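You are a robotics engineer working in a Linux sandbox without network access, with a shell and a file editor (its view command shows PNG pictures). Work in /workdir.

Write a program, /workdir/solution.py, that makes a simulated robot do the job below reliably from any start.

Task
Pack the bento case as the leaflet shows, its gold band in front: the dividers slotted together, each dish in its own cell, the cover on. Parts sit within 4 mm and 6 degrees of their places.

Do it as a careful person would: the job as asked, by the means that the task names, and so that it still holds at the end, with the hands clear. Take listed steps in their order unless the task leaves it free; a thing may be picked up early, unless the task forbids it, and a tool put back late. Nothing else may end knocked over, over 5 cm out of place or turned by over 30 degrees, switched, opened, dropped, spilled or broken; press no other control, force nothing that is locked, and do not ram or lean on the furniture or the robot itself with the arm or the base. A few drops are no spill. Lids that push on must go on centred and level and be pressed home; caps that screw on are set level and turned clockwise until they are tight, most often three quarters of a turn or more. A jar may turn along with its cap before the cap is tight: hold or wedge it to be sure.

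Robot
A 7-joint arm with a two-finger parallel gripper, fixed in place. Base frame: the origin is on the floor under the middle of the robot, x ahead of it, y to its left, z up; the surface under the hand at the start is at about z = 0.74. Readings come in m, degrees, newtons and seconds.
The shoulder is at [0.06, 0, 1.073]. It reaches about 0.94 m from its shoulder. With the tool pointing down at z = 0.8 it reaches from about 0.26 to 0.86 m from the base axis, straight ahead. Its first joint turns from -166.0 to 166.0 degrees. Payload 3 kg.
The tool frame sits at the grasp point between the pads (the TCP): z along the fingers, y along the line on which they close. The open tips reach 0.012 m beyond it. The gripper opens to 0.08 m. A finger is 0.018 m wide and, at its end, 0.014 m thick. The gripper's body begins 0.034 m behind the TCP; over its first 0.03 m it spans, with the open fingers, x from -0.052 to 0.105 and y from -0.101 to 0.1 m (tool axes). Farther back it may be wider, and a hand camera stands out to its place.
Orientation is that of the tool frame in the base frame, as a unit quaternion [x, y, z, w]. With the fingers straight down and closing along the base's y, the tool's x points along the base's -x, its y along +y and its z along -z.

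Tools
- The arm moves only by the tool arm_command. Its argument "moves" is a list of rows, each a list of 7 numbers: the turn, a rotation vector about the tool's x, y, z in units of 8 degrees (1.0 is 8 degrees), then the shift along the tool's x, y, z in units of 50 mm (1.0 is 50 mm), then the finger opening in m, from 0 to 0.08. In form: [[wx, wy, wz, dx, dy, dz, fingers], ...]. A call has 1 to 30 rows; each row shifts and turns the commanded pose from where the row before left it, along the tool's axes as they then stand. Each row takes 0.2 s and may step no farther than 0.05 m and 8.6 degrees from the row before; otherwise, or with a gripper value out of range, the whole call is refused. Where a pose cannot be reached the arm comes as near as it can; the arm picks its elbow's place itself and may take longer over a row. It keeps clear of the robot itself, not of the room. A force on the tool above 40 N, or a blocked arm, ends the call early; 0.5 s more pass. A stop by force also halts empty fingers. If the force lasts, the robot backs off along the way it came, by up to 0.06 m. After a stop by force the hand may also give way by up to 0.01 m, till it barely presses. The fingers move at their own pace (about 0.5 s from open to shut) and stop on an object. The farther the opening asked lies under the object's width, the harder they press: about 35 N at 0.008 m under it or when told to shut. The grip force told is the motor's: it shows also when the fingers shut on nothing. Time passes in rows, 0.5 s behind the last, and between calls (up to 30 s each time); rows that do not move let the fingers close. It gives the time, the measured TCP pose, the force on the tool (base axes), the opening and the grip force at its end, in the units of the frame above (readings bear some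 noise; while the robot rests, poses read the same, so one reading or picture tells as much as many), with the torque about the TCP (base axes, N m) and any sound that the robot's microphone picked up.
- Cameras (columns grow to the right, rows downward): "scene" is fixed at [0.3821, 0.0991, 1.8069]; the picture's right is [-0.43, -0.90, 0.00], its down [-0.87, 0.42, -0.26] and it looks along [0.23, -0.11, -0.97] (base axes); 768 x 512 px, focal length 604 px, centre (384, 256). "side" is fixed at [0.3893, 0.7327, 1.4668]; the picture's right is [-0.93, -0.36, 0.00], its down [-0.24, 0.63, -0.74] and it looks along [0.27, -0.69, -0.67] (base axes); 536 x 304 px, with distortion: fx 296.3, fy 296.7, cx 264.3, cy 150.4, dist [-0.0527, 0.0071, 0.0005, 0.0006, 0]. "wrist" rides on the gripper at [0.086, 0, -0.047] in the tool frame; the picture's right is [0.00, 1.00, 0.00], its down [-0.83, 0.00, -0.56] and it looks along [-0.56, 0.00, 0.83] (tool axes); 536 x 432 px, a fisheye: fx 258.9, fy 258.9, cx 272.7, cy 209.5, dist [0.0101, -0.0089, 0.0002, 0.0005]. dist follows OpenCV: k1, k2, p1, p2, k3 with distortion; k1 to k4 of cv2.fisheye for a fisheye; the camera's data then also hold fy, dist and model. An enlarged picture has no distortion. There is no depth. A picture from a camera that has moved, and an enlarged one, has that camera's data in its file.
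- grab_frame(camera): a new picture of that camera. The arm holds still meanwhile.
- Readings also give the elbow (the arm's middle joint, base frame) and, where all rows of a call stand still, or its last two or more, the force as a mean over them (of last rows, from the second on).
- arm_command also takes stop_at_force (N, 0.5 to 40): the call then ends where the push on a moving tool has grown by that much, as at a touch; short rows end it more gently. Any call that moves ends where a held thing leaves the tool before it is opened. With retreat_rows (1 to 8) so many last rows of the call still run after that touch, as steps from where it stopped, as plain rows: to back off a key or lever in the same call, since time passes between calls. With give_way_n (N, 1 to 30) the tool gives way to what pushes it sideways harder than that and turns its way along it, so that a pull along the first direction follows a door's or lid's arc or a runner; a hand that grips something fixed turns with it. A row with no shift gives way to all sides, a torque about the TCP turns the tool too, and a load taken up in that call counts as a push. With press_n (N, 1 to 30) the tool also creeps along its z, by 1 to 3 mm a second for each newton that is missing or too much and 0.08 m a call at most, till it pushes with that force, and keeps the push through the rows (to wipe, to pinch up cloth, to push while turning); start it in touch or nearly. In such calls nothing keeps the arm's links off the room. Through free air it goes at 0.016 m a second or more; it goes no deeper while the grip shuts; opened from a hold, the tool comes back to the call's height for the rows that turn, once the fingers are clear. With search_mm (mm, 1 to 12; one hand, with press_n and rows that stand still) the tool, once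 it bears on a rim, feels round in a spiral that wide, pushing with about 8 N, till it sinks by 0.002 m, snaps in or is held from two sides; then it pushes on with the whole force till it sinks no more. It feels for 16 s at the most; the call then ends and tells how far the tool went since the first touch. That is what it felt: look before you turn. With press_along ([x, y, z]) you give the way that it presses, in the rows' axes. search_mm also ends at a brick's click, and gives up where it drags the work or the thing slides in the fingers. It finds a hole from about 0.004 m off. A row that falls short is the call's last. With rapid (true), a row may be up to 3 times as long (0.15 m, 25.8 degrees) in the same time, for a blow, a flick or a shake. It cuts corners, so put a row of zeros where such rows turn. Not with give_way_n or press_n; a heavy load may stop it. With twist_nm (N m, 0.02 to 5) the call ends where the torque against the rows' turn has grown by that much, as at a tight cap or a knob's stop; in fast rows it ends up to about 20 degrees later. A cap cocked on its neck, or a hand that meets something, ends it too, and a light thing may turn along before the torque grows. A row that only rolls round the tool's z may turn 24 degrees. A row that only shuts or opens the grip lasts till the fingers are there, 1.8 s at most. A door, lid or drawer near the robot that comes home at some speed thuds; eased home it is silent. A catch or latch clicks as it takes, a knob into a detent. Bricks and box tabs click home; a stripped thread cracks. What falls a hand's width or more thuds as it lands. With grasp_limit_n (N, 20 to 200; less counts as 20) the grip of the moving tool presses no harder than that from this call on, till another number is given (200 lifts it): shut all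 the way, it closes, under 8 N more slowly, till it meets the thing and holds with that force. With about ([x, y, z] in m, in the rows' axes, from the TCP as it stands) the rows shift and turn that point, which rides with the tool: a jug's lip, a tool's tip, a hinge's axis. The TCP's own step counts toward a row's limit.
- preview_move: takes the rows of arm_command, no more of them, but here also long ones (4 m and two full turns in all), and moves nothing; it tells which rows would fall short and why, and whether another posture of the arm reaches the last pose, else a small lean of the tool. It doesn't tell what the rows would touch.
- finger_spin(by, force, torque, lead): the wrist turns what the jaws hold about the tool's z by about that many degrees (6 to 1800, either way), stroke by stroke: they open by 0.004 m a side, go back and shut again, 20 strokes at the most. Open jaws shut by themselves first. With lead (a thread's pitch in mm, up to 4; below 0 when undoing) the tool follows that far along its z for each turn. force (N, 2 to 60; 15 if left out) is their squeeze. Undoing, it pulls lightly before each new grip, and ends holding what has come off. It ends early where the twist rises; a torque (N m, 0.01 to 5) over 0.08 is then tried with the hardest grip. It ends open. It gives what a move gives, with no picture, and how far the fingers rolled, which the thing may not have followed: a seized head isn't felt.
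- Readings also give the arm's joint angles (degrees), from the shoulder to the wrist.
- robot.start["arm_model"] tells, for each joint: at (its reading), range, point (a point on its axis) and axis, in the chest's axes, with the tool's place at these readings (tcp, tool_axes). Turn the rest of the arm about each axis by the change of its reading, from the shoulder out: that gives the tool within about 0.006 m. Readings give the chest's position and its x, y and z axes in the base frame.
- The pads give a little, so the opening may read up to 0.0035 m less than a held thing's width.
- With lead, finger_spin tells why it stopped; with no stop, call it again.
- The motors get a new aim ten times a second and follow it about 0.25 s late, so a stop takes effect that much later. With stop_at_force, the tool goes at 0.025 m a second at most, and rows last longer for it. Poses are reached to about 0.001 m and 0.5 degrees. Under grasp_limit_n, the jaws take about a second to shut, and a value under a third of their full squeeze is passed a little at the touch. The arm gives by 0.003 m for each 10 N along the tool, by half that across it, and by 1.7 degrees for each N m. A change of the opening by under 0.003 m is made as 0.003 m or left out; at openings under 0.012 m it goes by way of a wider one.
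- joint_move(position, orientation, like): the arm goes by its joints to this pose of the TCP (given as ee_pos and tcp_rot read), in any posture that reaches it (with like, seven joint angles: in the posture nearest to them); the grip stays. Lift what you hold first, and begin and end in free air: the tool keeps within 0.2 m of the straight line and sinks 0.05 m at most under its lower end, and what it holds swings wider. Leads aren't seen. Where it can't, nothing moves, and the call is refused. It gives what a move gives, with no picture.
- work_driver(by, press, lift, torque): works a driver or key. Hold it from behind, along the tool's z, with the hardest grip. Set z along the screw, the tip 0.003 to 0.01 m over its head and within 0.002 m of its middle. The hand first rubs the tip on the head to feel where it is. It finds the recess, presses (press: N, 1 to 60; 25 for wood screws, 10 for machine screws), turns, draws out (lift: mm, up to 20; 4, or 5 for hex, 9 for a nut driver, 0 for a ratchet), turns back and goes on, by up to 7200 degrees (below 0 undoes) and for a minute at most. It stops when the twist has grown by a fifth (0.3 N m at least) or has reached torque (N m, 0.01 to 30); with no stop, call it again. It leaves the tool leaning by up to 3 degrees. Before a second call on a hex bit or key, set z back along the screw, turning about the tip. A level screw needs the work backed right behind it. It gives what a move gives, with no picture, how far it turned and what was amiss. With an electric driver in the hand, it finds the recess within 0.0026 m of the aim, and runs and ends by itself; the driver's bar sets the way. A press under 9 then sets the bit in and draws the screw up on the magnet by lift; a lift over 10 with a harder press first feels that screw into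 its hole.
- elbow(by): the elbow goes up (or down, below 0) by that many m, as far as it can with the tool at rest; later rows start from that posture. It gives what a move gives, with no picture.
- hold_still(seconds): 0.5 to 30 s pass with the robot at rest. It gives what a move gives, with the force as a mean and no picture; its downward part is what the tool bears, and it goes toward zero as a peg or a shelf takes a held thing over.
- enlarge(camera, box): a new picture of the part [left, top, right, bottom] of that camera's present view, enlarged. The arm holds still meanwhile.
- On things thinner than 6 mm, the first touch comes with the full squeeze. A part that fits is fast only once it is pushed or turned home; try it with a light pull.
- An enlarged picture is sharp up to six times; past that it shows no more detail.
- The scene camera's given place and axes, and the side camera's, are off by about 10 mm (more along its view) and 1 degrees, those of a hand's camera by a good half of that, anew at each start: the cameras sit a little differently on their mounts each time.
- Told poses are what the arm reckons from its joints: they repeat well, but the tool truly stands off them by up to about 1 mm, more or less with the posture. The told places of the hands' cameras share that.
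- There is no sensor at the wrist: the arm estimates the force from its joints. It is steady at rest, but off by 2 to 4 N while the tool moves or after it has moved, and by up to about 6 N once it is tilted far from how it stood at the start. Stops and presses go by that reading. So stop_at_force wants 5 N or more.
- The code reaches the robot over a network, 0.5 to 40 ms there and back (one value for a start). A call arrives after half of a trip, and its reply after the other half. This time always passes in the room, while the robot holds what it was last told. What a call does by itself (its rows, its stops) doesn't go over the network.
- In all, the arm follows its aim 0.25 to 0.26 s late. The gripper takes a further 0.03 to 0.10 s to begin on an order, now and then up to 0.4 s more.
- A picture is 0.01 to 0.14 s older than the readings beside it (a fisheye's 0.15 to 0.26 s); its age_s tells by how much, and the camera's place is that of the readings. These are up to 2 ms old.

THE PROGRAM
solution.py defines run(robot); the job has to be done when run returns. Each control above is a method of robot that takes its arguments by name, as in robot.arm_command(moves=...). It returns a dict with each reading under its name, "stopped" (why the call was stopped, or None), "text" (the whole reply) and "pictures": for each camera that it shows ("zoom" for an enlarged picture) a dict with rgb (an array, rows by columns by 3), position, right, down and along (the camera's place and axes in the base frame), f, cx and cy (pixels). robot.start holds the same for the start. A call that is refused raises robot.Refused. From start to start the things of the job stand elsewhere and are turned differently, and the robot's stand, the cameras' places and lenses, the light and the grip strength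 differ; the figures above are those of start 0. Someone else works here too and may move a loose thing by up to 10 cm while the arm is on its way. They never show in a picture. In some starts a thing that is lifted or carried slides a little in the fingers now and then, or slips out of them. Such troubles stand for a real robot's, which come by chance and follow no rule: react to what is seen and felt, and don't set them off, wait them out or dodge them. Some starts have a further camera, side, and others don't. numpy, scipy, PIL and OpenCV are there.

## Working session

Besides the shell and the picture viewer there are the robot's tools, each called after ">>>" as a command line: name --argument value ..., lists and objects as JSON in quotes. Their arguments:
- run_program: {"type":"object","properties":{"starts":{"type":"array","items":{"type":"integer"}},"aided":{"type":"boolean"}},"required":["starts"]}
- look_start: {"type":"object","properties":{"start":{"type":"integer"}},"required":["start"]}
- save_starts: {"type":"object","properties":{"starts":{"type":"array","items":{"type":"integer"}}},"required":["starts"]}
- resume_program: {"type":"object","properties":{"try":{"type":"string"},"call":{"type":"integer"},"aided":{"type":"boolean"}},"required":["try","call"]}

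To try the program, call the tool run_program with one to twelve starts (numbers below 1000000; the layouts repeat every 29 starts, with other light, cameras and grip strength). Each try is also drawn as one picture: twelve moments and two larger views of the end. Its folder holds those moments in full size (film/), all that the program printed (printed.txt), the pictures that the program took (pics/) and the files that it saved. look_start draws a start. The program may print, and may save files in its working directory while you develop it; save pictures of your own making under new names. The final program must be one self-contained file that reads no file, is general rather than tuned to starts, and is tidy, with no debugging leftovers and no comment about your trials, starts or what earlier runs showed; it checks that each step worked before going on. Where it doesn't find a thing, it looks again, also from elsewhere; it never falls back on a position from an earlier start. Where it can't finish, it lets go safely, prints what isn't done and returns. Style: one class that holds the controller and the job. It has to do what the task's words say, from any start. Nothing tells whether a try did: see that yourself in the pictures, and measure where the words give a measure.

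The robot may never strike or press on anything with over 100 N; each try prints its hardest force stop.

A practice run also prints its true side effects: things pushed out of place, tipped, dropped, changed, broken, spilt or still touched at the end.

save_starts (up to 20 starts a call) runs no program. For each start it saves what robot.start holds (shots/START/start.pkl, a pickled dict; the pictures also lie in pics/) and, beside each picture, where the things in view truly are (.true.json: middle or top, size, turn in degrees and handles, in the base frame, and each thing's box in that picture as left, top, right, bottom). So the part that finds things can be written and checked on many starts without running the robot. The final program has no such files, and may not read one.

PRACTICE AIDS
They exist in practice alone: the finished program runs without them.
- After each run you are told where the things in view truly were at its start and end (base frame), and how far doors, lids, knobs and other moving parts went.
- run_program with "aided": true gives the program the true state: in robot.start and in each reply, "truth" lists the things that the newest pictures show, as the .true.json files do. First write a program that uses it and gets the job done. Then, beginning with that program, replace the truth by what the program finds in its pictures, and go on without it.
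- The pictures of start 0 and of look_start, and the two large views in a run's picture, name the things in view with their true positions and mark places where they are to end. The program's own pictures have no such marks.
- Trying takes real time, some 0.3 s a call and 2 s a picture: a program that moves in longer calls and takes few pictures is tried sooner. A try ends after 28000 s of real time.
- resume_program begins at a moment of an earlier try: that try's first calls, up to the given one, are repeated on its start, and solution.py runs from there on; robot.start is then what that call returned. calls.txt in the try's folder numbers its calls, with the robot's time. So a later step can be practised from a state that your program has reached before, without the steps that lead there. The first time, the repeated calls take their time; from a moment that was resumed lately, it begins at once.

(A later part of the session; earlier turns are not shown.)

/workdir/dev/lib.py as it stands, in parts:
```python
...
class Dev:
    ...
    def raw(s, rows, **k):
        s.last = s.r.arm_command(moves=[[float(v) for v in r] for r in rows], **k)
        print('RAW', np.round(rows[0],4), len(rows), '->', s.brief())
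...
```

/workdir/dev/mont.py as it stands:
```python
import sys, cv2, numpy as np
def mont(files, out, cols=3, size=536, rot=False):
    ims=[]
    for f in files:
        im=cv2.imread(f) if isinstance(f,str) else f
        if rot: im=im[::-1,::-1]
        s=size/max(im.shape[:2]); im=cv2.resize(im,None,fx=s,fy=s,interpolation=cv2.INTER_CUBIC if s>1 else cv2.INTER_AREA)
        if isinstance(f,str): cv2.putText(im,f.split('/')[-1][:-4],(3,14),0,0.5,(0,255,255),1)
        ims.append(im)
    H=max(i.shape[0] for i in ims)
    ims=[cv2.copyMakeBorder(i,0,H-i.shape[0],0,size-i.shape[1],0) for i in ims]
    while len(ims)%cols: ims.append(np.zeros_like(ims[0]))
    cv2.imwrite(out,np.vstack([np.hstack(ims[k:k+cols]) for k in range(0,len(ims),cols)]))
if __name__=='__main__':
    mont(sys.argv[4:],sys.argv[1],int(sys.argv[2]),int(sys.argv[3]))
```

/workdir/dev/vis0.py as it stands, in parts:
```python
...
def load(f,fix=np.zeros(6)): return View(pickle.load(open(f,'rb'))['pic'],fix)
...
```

View /workdir/tmp/a.png

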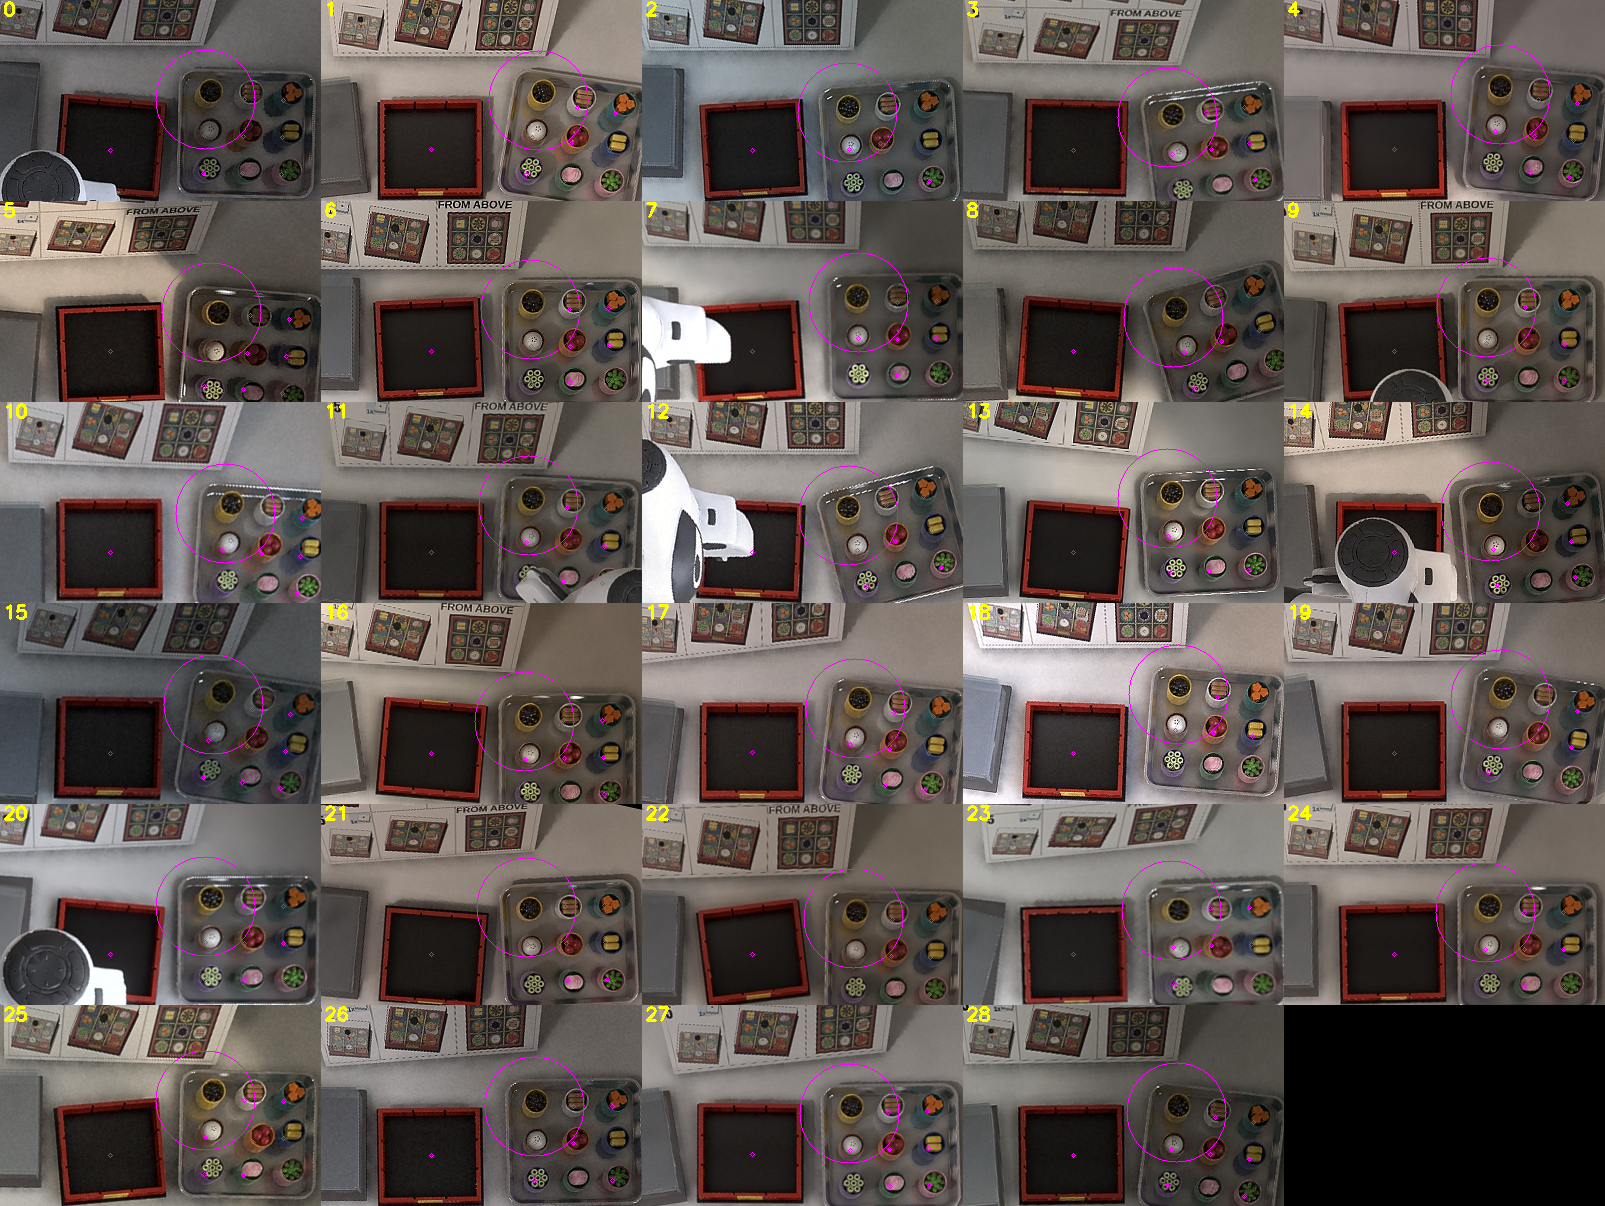

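```bash
mkdir -p /workdir/src; cd /workdir; python3 - <<'EOF'
import pickle,numpy as np
from scipy.spatial.transform import Rotation as Rot
M=[]
for i in range(40):
    s=pickle.load(open(f'shots/{i}/start.pkl','rb')); p=s['pictures']['wrist']; R=Rot.from_quat(s['tcp_rot']).as_matrix()
    M.append(np.r_[R.T@(p['position']-s['ee_pos']),Rot.from_matrix(R.T@np.array([p['right'],p['down'],p['along']]).T).as_rotvec(),R.T@p['along']])
print(np.mean(M,0).round(5),np.std(M,0).round(5))
print({(c,p.get('model'),p['rgb'].shape) for i in range(40) for c,p in pickle.load(open(f'shots/{i}/start.pkl','rb'))['pictures'].items()})
EOF
cat > src/a_geom.py <<'EOF'
"""Packs the bento case: four dividers, nine dishes and the cover."""
import math
from types import SimpleNamespace

import cv2
import numpy as np
from scipy.ndimage import map_coordinates, maximum_filter
from scipy.optimize import linear_sum_assignment
from scipy.spatial.transform import Rotation

DEG = math.pi / 180
X, Y, Z = np.eye(3)

# The arm (m).
SHOULDER = np.array([0.06, 0.0, 1.073])
WRIST_BACK, WRIST_ASIDE = 0.207, 0.088   # from the TCP to the wrist's centre
STRETCH = 0.706                          # shoulder to wrist with the elbow still bent
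TURN_RANGE = (-105 * DEG, 190 * DEG)     # of the hand against the arm's own bearing
TIP = 0.012                              # the finger tips reach this far beyond the TCP
TABLE = 0.74

# The case. Its frame lies in the middle of the walls' top, the gold band on the -y side.
CASE_TOP, CASE_DEPTH = 0.032, 0.026
CASE_OUTER, CASE_INNER = (0.0968, 0.0893), (0.0892, 0.0817)
SLOTS = (0.03033, 0.02783)
BAND = 0.024


# ---------------------------------------------------------------- geometry

def pose(place=(0, 0, 0), yaw=0.0):
    """A level 4x4 pose."""
    c, s = math.cos(yaw), math.sin(yaw)
    return np.array([[c, -s, 0, place[0]], [s, c, 0, place[1]], [0, 0, 1, place[2]], [0, 0, 0, 1.0]])


def nudge(six):
    """The pose made of a shift and a rotation vector."""
    out = np.eye(4)
    out[:3, :3], out[:3, 3] = cv2.Rodrigues(np.array(six[3:6], float))[0], six[:3]
    return out


def six_of(frame):
    return np.r_[frame[:3, 3], Rotation.from_matrix(frame[:3, :3]).as_rotvec()]


def apply(frame, points):
    return np.asarray(points) @ frame[:3, :3].T + frame[:3, 3]


def inv(frame):
    return np.linalg.inv(frame)


def shifted(frame, by):
    return pose(by) @ frame


def at_height(frame, z):
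    return shifted(frame, (z - frame[2, 3]) * Z)


def yaw_of(frame):
    return math.atan2(-frame[0, 1], frame[1, 1])


def wrap(angle, period=2 * math.pi):
    return (angle + period / 2) % period - period / 2


def gap(a, b):
    """The level distance between two poses."""
    return math.hypot(*(a[:2, 3] - b[:2, 3]))


def bearing(place):
    return math.atan2(place[1] - SHOULDER[1], place[0] - SHOULDER[0])


def hand(place, heading, lean=0.0):
    """The tool pointing down, its camera looking along heading, its fingers leaning that way."""
    return pose(place, heading) @ nudge([0, 0, 0, 0, math.pi - lean, 0])


def wrist_turn(tool):
    """The hand's heading against the arm's bearing, within the last joint's range."""
    middle = sum(TURN_RANGE) / 2
    return middle + wrap(yaw_of(tool) - bearing(tool[:3, 3]) - middle)


def reachable(tool, margin=0.0):
    axis = tool[:3, 2]
    arm = tool[:3, 3] - WRIST_BACK * axis - SHOULDER
    along = arm @ axis
    stretch = math.hypot(along, np.linalg.norm(arm - along * axis) - WRIST_ASIDE)
    return stretch < STRETCH - margin and TURN_RANGE[0] < wrist_turn(tool) < TURN_RANGE[1]


def between(start, end, shares):
    """Poses on the straight way from start to end; the wrist turns the way that its range allows."""
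    yaws = [bearing(t[:3, 3]) + wrist_turn(t) for t in (start, end)]
    first, last = (pose(yaw=-yaw)[:3, :3] @ t[:3, :3] for yaw, t in zip(yaws, (start, end)))
    tilt = Rotation.from_matrix(first.T @ last).as_rotvec()
    way = []
    for share in shares:
        step = pose(start[:3, 3] + share * (end[:3, 3] - start[:3, 3]), yaws[0] + share * (yaws[1] - yaws[0]))
        step[:3, :3] = step[:3, :3] @ first @ Rotation.from_rotvec(share * tilt).as_matrix()
        way.append(step)
    return way


def solve(residuals, start, spread, scale):
    """Robust least squares; each unknown is drawn toward zero with the given spread."""
    x, spread = np.array(start, float), np.asarray(spread, float)
    for _ in range(4):
        r = residuals(x)
        slope = np.stack([(residuals(x + 1e-6 * e) - r) / 1e-6 for e in np.eye(len(x))], 1)
        weighted = slope.T / (1 + (r / scale) ** 2)
        x -= np.linalg.solve(weighted @ slope + np.diag(spread ** -2), weighted @ r + x / spread ** 2)
    return x


# ---------------------------------------------------------------- pictures

def camera_of(picture):
    """The camera's pose as the robot tells it."""
    u, _, vt = np.linalg.svd(np.array([picture['right'], picture['down'], picture['along']], float).T)
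    frame = pose(picture['position'])
    frame[:3, :3] = u @ vt
    return frame


def view_of(picture, white=(1.0, 1.0, 1.0)):
    """An enlarged (hence undistorted) picture with its colour cast taken out."""
    rgb = cv2.GaussianBlur(picture['rgb'].astype(np.float32), (0, 0), 0.7) / np.float32(white)
    told = camera_of(picture)
    return SimpleNamespace(rgb=rgb, told=told, camera=told, f=picture['f'], blockers=[],
                           centre=np.array([picture['cx'], picture['cy']]) - 0.5)


def project(view, points):
    local = (points - view.camera[:3, 3]) @ view.camera[:3, :3]
    return view.centre + view.f * local[..., :2] / np.maximum(local[..., 2:], 1e-3)


def sample(image, pixels):
    """The picture's values at these places, NaN outside of it."""
    pixels = np.clip(pixels, -9, 9999).astype(np.float32)
    grid = pixels.reshape(-1, pixels.shape[-2], 2)
    values = cv2.remap(image, grid[..., 0], grid[..., 1], cv2.INTER_LINEAR, borderValue=(np.nan,) * 3)
    return values.reshape(pixels.shape[:-1] + image.shape[2:])


def visible(view, points):
    """Which points lie in the picture and not behind one of its blockers (pose, half sizes)."""
    pixels = project(view, points)
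    seen = ((pixels > 3) & (pixels < np.array(view.rgb.shape[1::-1]) - 4)).all(-1)
    for frame, half in view.blockers:
        eye = apply(inv(frame), view.camera[:3, 3])
        ray = apply(inv(frame), points) - eye + 1e-12
        a, b = (-np.array(half) - eye) / ray, (np.array(half) - eye) / ray
        enter, leave = np.minimum(a, b).max(-1), np.maximum(a, b).min(-1)
        seen &= ~((enter < leave) & (enter < 1) & (leave > 0))
    return seen


def plan_view(view, frame, half, step):
    """The picture laid onto the frame's xy plane, and the point that each of its cells shows."""
    ticks = np.arange(-round(half / step), round(half / step) + 1) * step
    points = apply(frame, np.stack([*np.meshgrid(ticks, ticks), np.zeros((len(ticks),) * 2)], -1))
    shrink = step * view.f / np.linalg.norm(frame[:3, 3] - view.camera[:3, 3])
    rgb = cv2.GaussianBlur(view.rgb, (0, 0), 0.4 * shrink) if shrink > 1.5 else view.rgb
    return sample(rgb, project(view, points)), points


def aim_point(view, z):
    """Where the middle of the picture meets the level z."""
    ray = view.camera[:3, :3] @ np.r_[(np.array(view.rgb.shape[1::-1]) / 2 - view.centre) / view.f, 1]
    return view.camera[:3, 3] + ray * (z - view.camera[2, 3]) / min(ray[2], -0.3)


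def line(start, end, normal, count):
    """Edge samples: rows of point, tangent and outward normal."""
    start, end = np.array(start, float), np.array(end, float)
    points = start + np.linspace(0, 1, count)[:, None] * (end - start)
    return np.hstack([points, np.tile(np.r_[(end - start) / np.linalg.norm(end - start), normal], (count, 1))])


def circle(radius, z, sign=1, count=60):
    angles = np.arange(count) * 2 * math.pi / count
    out = np.stack([np.cos(angles), np.sin(angles), np.zeros(count)], 1)
    return np.hstack([radius * out + z * Z, np.cross(Z, out), sign * out])


def find_edges(view, frame, outline, mix, reach):
    """Finds the outline's edges in the picture, at most reach pixels from where the frame puts them.

    mix weighs the colours into a value that falls outward; with None any change of colour counts.
    """
    edges = outline(apply(inv(frame), view.camera[:3, 3]))
    edges = edges[visible(view, apply(frame, edges[:, :3]))]
    if not len(edges):
        return SimpleNamespace(points=np.zeros((0, 3)), pixels=np.zeros((0, 2)), across=np.zeros((0, 2)), sought=0)
    pixels, ahead, outside = (project(view, apply(frame, edges[:, :3] + 1e-4 * d))
                              for d in (0, edges[:, 3:6], edges[:, 6:9]))
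    across = (ahead - pixels)[:, ::-1] * [-1, 1]
    across *= (np.where((across * (outside - pixels)).sum(1) < 0, -1, 1) / np.linalg.norm(across, axis=1))[:, None]
    along = across[:, ::-1] * [-1, 1]
    ticks = np.arange(-reach - 1.5, reach + 1.6, 0.5)
    strip = pixels[:, None] + ticks[:, None] * across[:, None]
    profile = np.mean([sample(view.rgb, strip + k * along[:, None]) for k in (-2, -1, 0, 1, 2)], 0)
    fall = np.nan_to_num(profile[:, :-4] - profile[:, 4:])
    fall = np.linalg.norm(fall, axis=2) if mix is None else fall @ np.float32(mix)
    best = (fall * np.exp(-0.3 * (ticks[2:-2] / reach) ** 2))[:, 1:-1].argmax(1) + 1
    before, peak, after = (fall[np.arange(len(fall)), best + k] for k in (-1, 0, 1))
    offset = ticks[2:-2][best] + np.clip(0.25 * (after - before) / np.maximum(2 * peak - before - after, 1e-3), -1, 1)
    good = peak > max(3.0, 0.15 * np.percentile(peak, 80))
    return SimpleNamespace(points=edges[good, :3], pixels=(pixels + offset[:, None] * across)[good],
                           across=across[good], sought=len(edges))


def misfit(view, frame, found):
    return ((project(view, apply(frame, found.points)) - found.pixels) * found.across).sum(1)


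def fit(views, guess, outline, mix, spread, reaches):
    """Moves a thing's pose until its outline lies on the pictures' edges.

    Gives the pose and the share of the outline that the pictures bear out.
    """
    x = np.zeros(6)
    for reach in reaches:
        found = [find_edges(view, guess @ nudge(x), outline, mix, reach) for view in views]

        def residuals(six):
            return np.concatenate([misfit(v, guess @ nudge(six), f) for v, f in zip(views, found)])

        x = solve(residuals, x, spread, max(0.5, reach / 5))
    return guess @ nudge(x), np.sum(np.abs(residuals(x)) < 1.0) / max(40, sum(f.sought for f in found))


def correlate(image, kernel):
    return cv2.filter2D(np.nan_to_num(image), -1, np.float32(kernel / kernel.sum()), borderType=cv2.BORDER_CONSTANT)


# ---------------------------------------------------------------- the case

RED = (1, -1, 0)


def case_outline(eye):
    """The red walls' edges as they show from eye."""
    edges = []
    for axis, (out, along) in enumerate(((X, Y), (Y, X))):
        length = CASE_INNER[1 - axis] - 0.004
        for side in (out, -out):
            wall, lip = side * CASE_OUTER[axis], side * CASE_INNER[axis]
            if (eye - wall) @ side > 0.01:
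                wall = wall - CASE_DEPTH * Z
            outer = line(wall - length * along, wall + length * along, side, 36)
            inner = line(lip - length * along, lip + length * along, -side, 30)
            edges.append(outer[np.abs(outer[:, 0]) > BAND + 0.004] if axis else outer)
            edges.append(inner[np.abs(np.abs(inner[:, :3] @ along) - SLOTS[1 - axis]) > 0.006])
    return np.vstack(edges)


def spot_case(view, table):
    """The best match for the red frame anywhere in the picture, and its score (1 is perfect)."""
    step = 0.003
    rgb, points = plan_view(view, pose(aim_point(view, table + CASE_TOP)), 0.6, step)
    red = np.clip(((rgb[..., 0] - rgb[..., 1:].max(-1)) / (rgb[..., 0] + 15) - 0.2) * 5, 0, 1)
    grid = np.stack([*np.meshgrid(*[np.arange(-55, 56) * step] * 2), np.zeros((111, 111))], -1)
    best = (-1.0, None)
    for yaw in np.arange(0, 180, 3) * DEG:
        beyond = (np.abs(apply(pose(yaw=-yaw), grid)[..., :2]) - CASE_OUTER).max(-1)
        score = correlate(red, np.abs(beyond + 0.004) < 0.004) - correlate(red, np.abs(beyond - 0.012) < 0.004)
        if score.max() > best[0]:
            best = (score.max(), pose(points.reshape(-1, 3)[score.argmax()], yaw))
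    return best[1], best[0]


def band_lead(view, case):
    """How much more golden the case's -y wall looks than its +y wall."""
    across, height = np.meshgrid(np.linspace(-0.003, 0.003, 13), (0.0, -0.004))
    gold = []
    for side in (-1, 1):
        points = np.array([[(x, side * (CASE_OUTER[1] + d), z) for x in np.linspace(-0.02, 0.02, 15)]
                           for d, z in zip(across.flat, height.flat)])
        rgb = np.nan_to_num(sample(view.rgb, project(view, apply(case, points))))
        gold.append(((rgb[..., 1] - rgb[..., 2]) / (rgb[..., 0] + 20)).mean(1).max())
    return gold[0] - gold[1]


def calibrate(views, case, mount):
    """Finds together how the camera sits on its mount and where the case stands."""
    spread = np.r_[[0.006] * 3, [DEG] * 3, 0.1, 0.1, 0.002, 1e-4, 1e-4, 1.0]
    x = np.r_[six_of(mount), np.zeros(6)]

    def placed(twelve):
        for view in views:
            view.camera = view.told @ nudge(twelve[:6])
        return case @ nudge(twelve[6:])

    def residuals(twelve):
        frame = placed(twelve)
        return np.concatenate([misfit(view, frame, f) for view, f in zip(views, found)])

    found = []
    for view in views:
        view.camera = view.told @ mount
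        own = fit([view], case, case_outline, RED, [0.02, 0.02, 0.01, DEG, DEG, 0.1], (24, 12, 6, 3))[0]
        found.append(find_edges(view, own, case_outline, RED, 2))
    for scale in (10, 3, 1):
        x = solve(residuals, x, spread, scale)
    found = [find_edges(view, placed(x), case_outline, RED, 2.5) for view in views]
    x = solve(residuals, x, spread, 0.7)
    frame = placed(x)
    support = min(np.sum(np.abs(misfit(v, frame, f)) < 1.3) / max(40, f.sought) for v, f in zip(views, found))
    return nudge(x[:6]), frame, support
EOF
cat > src/b_robot.py <<'EOF'


class BentoPacker:
    """The controller and the job."""

    WIDE = (113, 40, 433, 360)

    def __init__(self, robot):
        self.robot = robot
        self.reading = robot.start
        self.aim = self.tool()
        self.opening = 0.08
        self.on_tool = inv(self.aim) @ camera_of(robot.start['pictures']['wrist'])
        self.mount = np.eye(4)
        self.white = np.ones(3)
        self.table = TABLE
        self.case = None

    # ------------------------------------------------------------ moving

    def tool(self):
        frame = pose(self.reading['ee_pos'])
        frame[:3, :3] = Rotation.from_quat(self.reading['tcp_rot']).as_matrix()
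        return frame

    def command(self, rows, **options):
        self.reading = self.robot.arm_command(moves=[[*map(float, row), self.opening] for row in rows], **options)
        return not self.reading['stopped']

    def move(self, *targets, pace=0.04, **options):
        """Goes through the poses by straight ways, at most pace a row. False if it was stopped or fell short."""
        way = [self.aim]
        for target in targets:
            probe = between(way[-1], target, (0.0, 0.01))
            rate = six_of(inv(probe[0]) @ probe[1]) * 100
            count = max(np.linalg.norm(rate[:3]) / pace, np.linalg.norm(rate[3:]) / (8 * DEG), 1e-6)
            steps = np.ones(math.ceil(count)) if count <= 1 else np.r_[0.5, np.ones(math.ceil(count) - 1), 0.5]
            way += between(way[-1], target, np.cumsum(steps) / steps.sum())
        steps = [six_of(inv(a) @ b) for a, b in zip(way, way[1:])]
        rows = [np.r_[step[3:] / (8 * DEG), step[:3] / 0.05] for step in steps]
        through = all(self.command(rows[k:k + 30], **options) for k in range(0, len(rows), 30))
        off = six_of(inv(way[-1]) @ self.tool())
        through = through and np.linalg.norm(off[:3]) < 0.004 and np.linalg.norm(off[3:]) < 2 * DEG
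        self.aim = way[-1] if through else self.tool()
        return through

    def set_fingers(self, opening, **options):
        self.opening = float(opening)
        self.command([np.zeros(6)] * 2, **options)
        return self.reading['grip_width']

    def unfold(self, target):
        """Goes to the pose by the joints, into the posture with the elbow straight up."""
        swing = bearing(target[:3, 3]) / DEG
        like = [swing, 5.0, 0.0, 125.0, 0.0, 50.0, -wrist_turn(target) / DEG]
        try:
            self.reading = self.robot.joint_move(position=target[:3, 3].tolist(), like=like,
                                                 orientation=Rotation.from_matrix(target[:3, :3]).as_quat().tolist())
            self.aim = target
        except self.robot.Refused:
            self.move(target)

    def travel(self, target, clear=0.15, **options):
        """Goes up to the height clear over the table, across, and down to the pose."""
        z = self.table + clear
        way = [at_height(t, z) for t in (self.aim, target) if t[2, 3] < z - 0.002]
        return self.move(*way, target, **options)

    # ------------------------------------------------------------ looking

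    def snap(self, box=WIDE):
        """An enlarged picture from the wrist; the hand's own parts are marked as blockers."""
        view = view_of(self.robot.enlarge(camera='wrist', box=[int(v) for v in box])['pictures']['zoom'], self.white)
        view.camera = view.told @ self.mount
        view.tool = view.told @ inv(self.on_tool)
        half = self.reading['grip_width'] / 2
        view.blockers = [(view.tool @ pose((0, 0, -0.06)), (0.04, 0.11, 0.028))]
        for side in (-1, 1):
            view.blockers += [(view.tool @ pose((0, side * (half + 0.007), 0)), (0.012, 0.010, 0.015)),
                              (view.tool @ pose((0, side * (half + 0.018), -0.022)), (0.014, 0.018, 0.014))]
        return view

    def viewpoint(self, place, distance, pitch, heading=None):
        """The tool's pose from which the camera looks at the place, as steeply as pitch if the arm reaches."""
        heading = bearing(place) if heading is None else heading
        slant = math.acos(self.on_tool[2, 2])
        for tilt in np.arange(pitch, 60 * DEG, 2 * DEG):
            tool = hand((0, 0, 0), heading, tilt - slant)
            tool = shifted(tool, place - apply(tool @ self.on_tool, distance * Z))
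            if reachable(tool, 0.01):
                break
        return tool

    def look(self, place, distance, pitch, heading=None, box=WIDE):
        self.travel(self.viewpoint(place, distance, pitch, heading))
        return self.snap(box)

    # ------------------------------------------------------------ the case

    def rough_case(self):
        """Searches the scene camera's and the wrist's pictures for the case, from several places if need be."""
        for swing in (None, 0, 45, -40, 20):
            if swing is not None:
                self.unfold(hand(apply(pose(SHOULDER * X, swing * DEG), (0.42, 0, self.table + 0.32)), swing * DEG))
            rows, columns = self.robot.start['pictures']['scene']['rgb'].shape[:2]
            scene = view_of(self.robot.enlarge(camera='scene', box=[0, 0, columns, rows])['pictures']['zoom'])
            case, score = max((spot_case(view, self.table) for view in (scene, self.snap())), key=lambda s: s[1])
            self.note('rough case', score, case[:3, 3])
            if score > 0.45:
                return case
        return None

    def survey_case(self):
        """Finds the case and calibrates the wrist camera on it."""
        rough = self.rough_case()
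        place = rough[:3, 3]
        self.unfold(self.viewpoint(place, 0.32, 25 * DEG))
        view = self.snap()
        bright = view.rgb[:150].reshape(-1, 3)
        tint = np.median(bright[bright.max(1) < 250], 0)
        self.white = tint / tint.mean()
        view = self.snap()
        case, score = spot_case(view, self.table)
        fits = [fit([view], case @ pose(yaw=turn), case_outline, RED, [0.02, 0.02, 0.004, 1e-4, 1e-4, 0.1], (10, 5, 2))
                for turn in (0, math.pi / 2)]
        case = max(fits, key=lambda f: f[1])[0]
        self.note('case', score, [f[1] for f in fits], self.white)
        views, ahead = [view], bearing(case[:3, 3])
        for turn, pitch, distance in ((0, 44, 0.25), (-70, 14, 0.22), (0, 4, 0.22), (60, 30, 0.24), (120, 14, 0.22)):
            views.append(self.look(case[:3, 3], distance, pitch * DEG, ahead + turn * DEG))
        self.mount, self.case, support = calibrate(views, at_height(case, self.table + CASE_TOP), self.mount)
        lead = [band_lead(v, self.case) for v in views]
        if np.median(lead) < 0:
            self.case = self.case @ pose(yaw=math.pi)
        self.table = self.case[2, 3] - CASE_TOP
        self.note('calibrated', support, six_of(self.mount) * [1e3, 1e3, 1e3, 57.3, 57.3, 57.3], self.case[:3, 3], yaw_of(self.case) / DEG, lead)

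    def note(self, *what):
        print(f"[{self.reading['clock']:.0f}]", *[np.round(w, 4).tolist() if not isinstance(w, str) else w for w in what])
EOF
cat > dev/hook.py <<'EOF'


import pickle, time
class Rec(BentoPacker):
    count = 0
    tag = ''
    def snap(self, box=BentoPacker.WIDE):
        v = super().snap(box)
        Rec.count += 1
        d = dict(vars(v)); d['rgb'] = cv2.imencode('.png', self._raw['rgb'])[1]; d['white'] = self.white
        d.update(truth=self._truth, case=self.case, table=self.table, clock=self.reading['clock'], width=self.reading['grip_width'])
        pickle.dump(d, open(f'v{Rec.count:03d}_{self.tag}.pkl', 'wb'))
        return v
    def __init__(self, robot):
        me = self
        class Spy:
            Refused = robot.Refused; start = robot.start
            def __getattr__(s, n): return getattr(robot, n)
            def enlarge(s, **k):
                r = robot.enlarge(**k); me._raw = r['pictures']['zoom']; me._truth = r.get('truth'); return r
            def arm_command(s, **k):
                r = robot.arm_command(**k)
                extra = [l for l in r['text'].split('\n') if not l.startswith(('clock', 'ee_pos', 'tcp_rot', 'contact_f', 'mean f', 'moment', 'grip_w', 'finger_f', 'joint', 'elbow', 'chest'))]
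                if extra or me.verbose: print('   ~', r['clock'], r['ee_pos'], r['contact_force'], r['grip_width'], r['finger_force'], r['joint angles'], extra, r['stopped'])
                return r
        super().__init__(Spy())
    verbose = False
EOF
cat > dev/e4.py <<'EOF'
def run(robot):
    b = Rec(robot); b.verbose = True
    T = robot.start['truth']
    print([ (t['centre'], t['yaw']) for t in T if t['name'] == 'bento case'])
    b.tag = 'cal'; b.survey_case()
    c = b.case[:3, 3]; az = bearing(c)
    for k, sw in enumerate((-28, 28)):
        b.tag = f'sweep{k}'
        p = apply(pose(SHOULDER * X, az + sw * DEG), (math.hypot(c[0] - .06, c[1]) + .05, 0, c[2]))
        b.look(p, 0.38, 25 * DEG)
        if k == 0:
            D = [t for t in T if 'dish' in t['name']]
            m = np.mean([t['centre'] for t in D], 0); m[2] = .781
            b.tag = 'tray'; b.look(m, 0.27, 15 * DEG, box=(133, 70, 413, 350))
            for t in [D[i] for i in np.random.permutation(len(D))[:3]]:
                p = np.array(t['centre']); p[2] = .781
                b.tag = 'dish_' + t['name'].split()[0]
                b.look(p, 0.17, 20 * DEG, box=(213, 150, 333, 270))
    D = [t for t in T if 'divider' in t['name'] and 'board' not in t['name']]
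    m = np.mean([t['centre'] for t in D], 0); m[2] = .773
    h = az + wrap(D[0]['yaw'] * DEG - az, math.pi)
    b.tag = 'rack'; b.look(m, 0.22, 15 * DEG, h)
    t = [t for t in T if 'cover' in t['name']][0]
    p = np.array(t['centre']); p[2] = .805
    b.tag = 'cover0'; b.look(p, 0.25, 8 * DEG, h)
    b.tag = 'cover1'; b.look(p, 0.25, 15 * DEG, h + 90 * DEG)
    b.tag = 'cover2'; b.look(p, 0.25, 35 * DEG, h + 40 * DEG)
    pickle.dump(T, open('truth.pkl', 'wb'))
EOF
cat src/a_geom.py src/b_robot.py dev/hook.py dev/e4.py > solution.py
```

```text
[ 8.57500e-02  7.00000e-05 -4.74300e-02 -4.67910e-01 -4.67880e-01
  1.51968e+00 -5.62460e-01  2.00000e-05  8.26830e-01] [0.00039 0.0004  0.0002  0.00133 0.00104 0.001   0.00077 0.00123 0.00052]
{('wrist', 'fisheye', (432, 536, 3)), ('side', 'radial', (304, 536, 3)), ('scene', None, (512, 768, 3))}
```

>>> run_program --starts '[0,23]' --aided true

```text
start 0: the program ran to its end; ended at 42 s after 35 calls; force stops 0; side effects: none; picture: runs/008_start0/film.png
truly, at the start (base frame, m): bento case middle [0.633, -0.018, 0.756], turned -95.0 degrees; long green divider middle [0.698, 0.395, 0.761], turned -2.0 degrees; short pale divider middle [0.699, 0.449, 0.761], turned -2.0 degrees; long green divider middle [0.697, 0.368, 0.761], turned -2.0 degrees; short pale divider middle [0.699, 0.422, 0.761], turned -2.0 degrees; clear cover middle [0.68, 0.227, 0.79], turned 174.0 degrees; blue omelette dish middle [0.659, -0.363, 0.764], turned -91.0 degrees; yellow black bean dish middle [0.735, -0.208, 0.764], turned -91.0 degrees; green radish dish middle [0.586, -0.283, 0.764], turned -91.0 degrees; teal carrot dish middle [0.733, -0.364, 0.764], turned -91.0 degrees; purple knotweed dish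 middle [0.587, -0.205, 0.764], turned -91.0 degrees; white pork dish middle [0.734, -0.286, 0.764], turned -91.0 degrees; pink soy bean dish middle [0.585, -0.361, 0.764], turned -91.0 degrees; brown rice dish middle [0.661, -0.207, 0.764], turned -91.0 degrees; orange plum dish middle [0.66, -0.285, 0.764], turned -91.0 degrees; divider board middle [0.695, 0.299, 0.749], turned -92.0 degrees
truly, at the end (base frame, m): bento case middle [0.633, -0.018, 0.756], turned -95.0 degrees; long green divider middle [0.698, 0.395, 0.761], turned -2.0 degrees; short pale divider middle [0.699, 0.449, 0.761], turned -2.0 degrees; long green divider middle [0.697, 0.368, 0.761], turned -2.0 degrees; short pale divider middle [0.699, 0.422, 0.761], turned -2.0 degrees; clear cover middle [0.68, 0.227, 0.79], turned 174.0 degrees; blue omelette dish middle [0.659, -0.363, 0.764], turned -91.0 degrees; yellow black bean dish middle [0.735, -0.208, 0.764], turned -91.0 degrees; green radish dish middle [0.586, -0.283, 0.764], turned -91.0 degrees; teal carrot dish middle [0.733, -0.364, 0.764], turned -91.0 degrees; purple knotweed dish middle [0.587, -0.205, 0.764], turned -91.0 degrees; white pork dish middle [0.734, -0.286, 0.764], turned -91.0 degrees; pink soy bean dish middle [0.585, -0.361, 0.764], turned -91.0 degrees; brown rice dish middle [0.661, -0.207, 0.764], turned -91.0 degrees; orange plum dish middle [0.66, -0.285, 0.764], turned -91.0 degrees; divider board middle [0.695, 0.299, 0.749], turned -92.0 degrees
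[([0.633, -0.018, 0.756], -95.0)]
[0] rough case 0.7559000253677368 [0.6386, -0.0063, 0.772]
[4] case 0.9261000156402588 [0.8348, 0.5536] [1.0572999715805054, 0.9805999994277954, 0.9621000289916992]
   ~ 6.5 [0.5469, -0.0125, 0.9363] [0.5, -0.3, 2.2] 0.08 0.1 [5.8, -1.2, -7.3, 145.9, -0.2, 25.6, 0.2] [] None
   ~ 9.2 [0.6318, -0.0246, 0.9276] [-2.7, 0.4, 2.9] 0.08 0.2 [-4.6, 19.2, -2.7, 114.1, 22.5, 58.1, 50.4] [] None
   ~ 11.8 [0.6624, -0.0168, 0.9241] [-1.9, 0.9, 3.7] 0.08 0.0 [-4.2, 37.8, 3.4, 82.9, -1.8, 89.7, 1.3] [] None
   ~ 14.4 [0.6074, -0.0483, 0.9424] [-0.5, -0.1, 2.7] 0.08 0.1 [-13.4, 11.1, 9.4, 124.4, -7.8, 47.2, -57.0] [] None
   ~ 17.5 [0.6236, -0.0079, 0.927] [-0.2, -1.1, 3.9] 0.08 0.0 [-9.6, 12.0, 11.4, 128.5, -36.4, 36.0, -87.5] [] None
[18] calibrated 0.3453 [-1.6507, -1.9348, 13.6235, -0.1147, 0.0326, -0.9349] [0.6339, -0.0185, 0.7751] -93.616 [-0.3246000111103058, -0.3301999866962433, -0.27090001106262207, -0.2639000117778778, -0.23800000548362732, -0.21889999508857727]
   ~ 22.3 [0.5281, -0.2686, 1.0586] [-1.3, -0.3, 0.2] 0.08 0.1 [-22.4, 4.6, -7.6, 112.9, 0.6, 71.7, -0.4] [] None
   ~ 23.8 [0.6548, -0.2829, 0.9686] [-0.8, -0.2, 2.7] 0.08 0.1 [-21.6, 38.1, -5.3, 75.7, 2.9, 85.8, -1.6] [] None
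   ~ 26.1 [0.6701, -0.3689, 0.8727] [-1.6, 0.1, 2.6] 0.08 0.0 [-27.0, 52.6, -6.6, 65.2, 5.5, 76.8, -2.3] [] None
   ~ 27.8 [0.6713, -0.2898, 0.8732] [-1.5, -0.9, 3.3] 0.08 0.0 [-21.4, 44.0, -5.2, 80.3, 3.7, 70.1, -1.9] [] None
   ~ 29.5 [0.6727, -0.2099, 0.8737] [0.9, -0.1, 0.4] 0.08 0.1 [-16.3, 38.4, -3.2, 90.0, 2.3, 65.8, -1.1] [] None
   ~ 33.1 [0.5449, 0.2386, 1.0591] [-1.8, -1.0, 2.3] 0.08 0.2 [9.4, 5.0, 17.4, 112.7, -1.8, 71.9, 1.5] [] None
   ~ 35.2 [0.6812, 0.4102, 0.9123] [-1.0, -0.2, 2.4] 0.08 0.0 [23.0, 52.8, 15.4, 61.2, -7.0, 74.8, 37.6] [] None
   ~ 37.1 [0.7001, 0.2263, 0.9729] [-1.5, 0.4, 2.8] 0.08 0.1 [8.7, 50.3, 14.7, 55.7, -1.3, 99.8, 22.7] [] None
   ~ 40.3 [0.6797, 0.2261, 0.973] [0.2, -0.1, -0.5] 0.08 0.1 [6.5, 31.9, 22.5, 89.5, -29.8, 73.2, -49.5] [] None
   ~ 42.4 [0.6346, 0.1916, 0.9645] [-0.6, -0.7, 2.1] 0.08 0.0 [-3.6, 17.7, 23.2, 113.4, -8.7, 50.0, -13.9] [] None

start 23: the program ran to its end; ended at 41 s after 35 calls; force stops 0; side effects: none; picture: runs/008_start23/film.png
truly, at the start (base frame, m): bento case middle [0.496, 0.472, 0.756], turned -43.0 degrees; long green divider middle [0.22, 0.786, 0.761], turned 38.0 degrees; short pale divider middle [0.187, 0.828, 0.761], turned 38.0 degrees; long green divider middle [0.237, 0.765, 0.761], turned 38.0 degrees; short pale divider middle [0.203, 0.807, 0.761], turned 38.0 degrees; clear cover middle [0.312, 0.651, 0.79], turned -150.0 degrees; blue omelette dish middle [0.762, 0.234, 0.764], turned -43.0 degrees; yellow black bean dish middle [0.697, 0.394, 0.764], turned -43.0 degrees; green radish dish middle [0.654, 0.233, 0.764], turned -43.0 degrees; teal carrot dish middle [0.812, 0.288, 0.764], turned -43.0 degrees; purple knotweed dish middle [0.597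, 0.286, 0.764], turned -43.0 degrees; white pork dish middle [0.755, 0.341, 0.764], turned -43.0 degrees; pink soy bean dish middle [0.711, 0.18, 0.764], turned -43.0 degrees; brown rice dish middle [0.647, 0.34, 0.764], turned -43.0 degrees; orange plum dish middle [0.704, 0.287, 0.764], turned -43.0 degrees
truly, at the end (base frame, m): bento case middle [0.496, 0.472, 0.756], turned -43.0 degrees; long green divider middle [0.22, 0.786, 0.761], turned 38.0 degrees; short pale divider middle [0.187, 0.828, 0.761], turned 38.0 degrees; long green divider middle [0.237, 0.765, 0.761], turned 38.0 degrees; short pale divider middle [0.203, 0.807, 0.761], turned 38.0 degrees; clear cover middle [0.312, 0.651, 0.79], turned -150.0 degrees; blue omelette dish middle [0.762, 0.234, 0.764], turned -43.0 degrees; yellow black bean dish middle [0.697, 0.394, 0.764], turned -43.0 degrees; green radish dish middle [0.654, 0.233, 0.764], turned -43.0 degrees; teal carrot dish middle [0.812, 0.288, 0.764], turned -43.0 degrees; purple knotweed dish middle [0.597, 0.286, 0.764], turned -43.0 degrees; white pork dish middle [0.755, 0.341, 0.764], turned -43.0 degrees; pink soy bean dish middle [0.711, 0.18, 0.764], turned -43.0 degrees; brown rice dish middle [0.647, 0.34, 0.764], turned -43.0 degrees; orange plum dish middle [0.704, 0.287, 0.764], turned -43.0 degrees; divider board middle [0.279, 0.71, 0.749], turned -52.0 degrees
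[([0.496, 0.472, 0.756], -43.0)]
[0] rough case 0.9933000206947327 [0.5054, 0.4785, 0.772]
[4] case 0.9847999811172485 [0.9866, 0.5312] [1.0058000087738037, 1.004699945449829, 0.9894999861717224]
   ~ 6.3 [0.442, 0.4072, 0.9267] [-0.3, 0.2, -0.2] 0.0799 0.0 [44.3, 10.1, 2.5, 132.4, -1.2, 27.6, 0.8] [] None
   ~ 9.0 [0.508, 0.4627, 0.9169] [0.2, -0.6, -0.1] 0.0799 0.1 [43.8, 31.3, -2.8, 96.7, 22.2, 63.0, 52.4] [] None
   ~ 11.5 [0.5185, 0.4885, 0.9137] [-0.5, -0.3, 1.7] 0.0799 0.1 [44.6, 53.5, 4.0, 57.1, -2.8, 98.0, 1.2] [] None
   ~ 14.1 [0.5081, 0.4302, 0.9327] [-0.1, -0.3, -0.9] 0.0799 0.1 [32.4, 23.1, 13.3, 108.6, -11.6, 51.4, -54.6] [] None
   ~ 16.4 [0.4864, 0.4686, 0.9175] [-0.3, -1.2, -1.0] 0.0799 0.1 [37.1, 23.3, 14.1, 113.6, -38.1, 40.4, -88.4] [] None
[16] calibrated 0.5357 [1.8959, 1.3921, 3.2643, 0.1245, 0.7409, 0.462] [0.4949, 0.4731, 0.7744] -43.3312 [-0.32919999957084656, -0.34459999203681946, -0.23739999532699585, -0.2676999866962433, -0.26489999890327454, -0.2273000031709671]
   ~ 21.2 [0.6346, 0.2028, 1.0587] [-0.4, 0.2, 0.0] 0.0799 0.0 [23.4, 16.9, -4.5, 96.3, 1.5, 76.2, -0.7] [] None
   ~ 22.8 [0.694, 0.2832, 0.969] [-0.8, -1.2, 1.0] 0.0799 0.0 [25.2, 45.1, -1.9, 63.6, 1.3, 88.7, -0.4] [] None
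   ~ 24.3 [0.6086, 0.2932, 0.8737] [-0.7, 1.0, 0.3] 0.0799 0.1 [30.2, 34.2, -2.4, 97.3, 1.4, 62.9, -0.5] [] None
   ~ 26.1 [0.717, 0.2923, 0.8741] [0.1, -1.7, 0.7] 0.0799 0.0 [25.9, 53.8, -3.0, 62.6, 2.3, 77.8, -0.9] [] None
   ~ 27.6 [0.7656, 0.2349, 0.8746] [1.0, -0.5, 0.5] 0.0799 0.2 [21.0, 55.0, -4.2, 61.3, 3.5, 72.3, -1.5] [] None
   ~ 31.9 [0.2126, 0.5896, 1.0576] [0.4, 0.5, 0.6] 0.0799 0.0 [58.2, 17.7, 19.7, 96.4, -5.8, 76.2, 3.9] [] None
   ~ 34.0 [0.18, 0.7728, 0.9065] [0.1, -0.5, 0.2] 0.0799 0.1 [74.7, 55.8, 11.6, 57.4, -10.8, 67.3, 47.3] [] None
   ~ 35.8 [0.3143, 0.6534, 0.9726] [-1.8, 0.6, 0.3] 0.0799 0.0 [57.2, 48.1, 15.0, 59.7, -0.8, 90.6, 31.1] [] None
   ~ 39.0 [0.3102, 0.6515, 0.9732] [-1.1, 0.3, 0.0] 0.0799 0.0 [58.5, 41.5, 21.4, 73.2, -29.4, 81.7, -43.6] [] None
   ~ 41.1 [0.2998, 0.5951, 0.963] [0.0, -0.9, 0.3] 0.0799 0.1 [49.1, 23.5, 20.9, 104.7, -10.2, 53.0, -3.2] [] None
```

```bash
cd /workdir/dev; cat > dv.py <<'EOF'
import sys, glob, pickle, importlib.util, os
import numpy as np, cv2
from types import SimpleNamespace
from mont import mont
_src=''.join(open(f).read() for f in sorted(glob.glob('/workdir/src/*.py')))
exec(compile(_src,'src','exec'))
def lv(f):
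    d=pickle.load(open(f,'rb')); raw=cv2.imdecode(d['rgb'],1)
    d['raw']=raw; d['rgb']=cv2.GaussianBlur(raw.astype(np.float32),(0,0),0.7)/np.float32(d['white']); d['name']=f
    return SimpleNamespace(**d)
def draw(v,frame,outline,found=None,s=2,im=None,col=(0,255,255)):
    if im is None: im=cv2.resize(v.raw[...,::-1],None,fx=s,fy=s,interpolation=cv2.INTER_CUBIC)
    e=outline(apply(inv(frame),v.camera[:3,3])); P=apply(frame,e[:,:3]); ok=visible(v,P)
    for p in project(v,P[ok]): cv2.circle(im,tuple(int(round(((a+.5)*s-.5)*16)) for a in p),20,col,-1,cv2.LINE_AA,4)
    if found is not None:
        for p in found.pixels: cv2.circle(im,tuple(int(round(((a+.5)*s-.5)*16)) for a in p),20,(255,0,0),-1,cv2.LINE_AA,4)
    return im
def R(x,n=2): return np.round(np.array(x,float),n).tolist()
MM=np.array([1e3,1e3,1e3,57.3,57.3,57.3])
EOF
cat > t1.py <<'EOF'
from dv import *
ims=[]
for d,c0 in (('008_start0',pose((.633,-.018,.772),-95*DEG)),('008_start23',pose((.496,.472,.772),-43*DEG))):
    V=[lv(f) for f in sorted(glob.glob(f'/workdir/runs/{d}/v*_cal.pkl'))][-6:]
    for v in V:
        own,s=fit([v],c0,case_outline,RED,[0.02,0.02,0.01,DEG,DEG,0.1],(24,12,6,3))
        print(R(six_of(inv(c0)@own)*MM),s)
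    m,c,s=calibrate(V,c0,np.eye(4)); print(R(six_of(m)*MM),R(six_of(c)*MM),s)
    if not ims:
      for v in V: ims.append(draw(v,c,case_outline,find_edges(v,c,case_outline,RED,2.5)))
mont(ims,'/workdir/tmp/a.png',3,660)
EOF
python3 t1.py
```

```text
[-1.53, -4.51, 16.67, -0.05, -0.28, 0.45] 0.8571428571428571
[-0.98, -6.9, 14.16, 0.66, 0.03, 0.35] 0.7410714285714286
[-2.15, 1.65, 16.05, -0.62, -0.5, 0.65] 0.7072072072072072
[-3.62, -1.34, 5.78, -0.46, -0.05, 0.74] 0.602803738317757
[4.72, -4.08, 16.06, 0.07, -0.25, 0.42] 0.8973214285714286
[3.09, 0.59, 16.71, 0.23, 0.04, 0.46] 0.9017857142857143
[-1.65, -1.93, 13.62, -0.11, 0.03, -0.93] [633.88, -18.53, 775.15, 0.0, -0.0, -93.63] 0.35585585585585583
[4.93, -3.03, 6.03, -0.29, -0.35, -0.39] 0.9866071428571429
[4.65, -2.93, 4.68, 0.47, -0.47, -0.25] 0.8839285714285714
[-2.06, -4.78, 5.77, -0.19, 0.13, -0.61] 0.9196428571428571
[3.58, -0.91, 4.54, -0.34, -0.21, 0.06] 0.9902912621359223
[4.19, 2.96, 6.18, 0.23, 0.1, -0.01] 0.9017857142857143
[-2.89, 4.97, 5.66, 0.31, 0.08, 0.03] 0.9151785714285714
[1.9, 1.39, 3.26, 0.12, 0.74, 0.46] [494.86, 473.07, 774.41, 0.0, 0.0, -43.33] 0.53125
```

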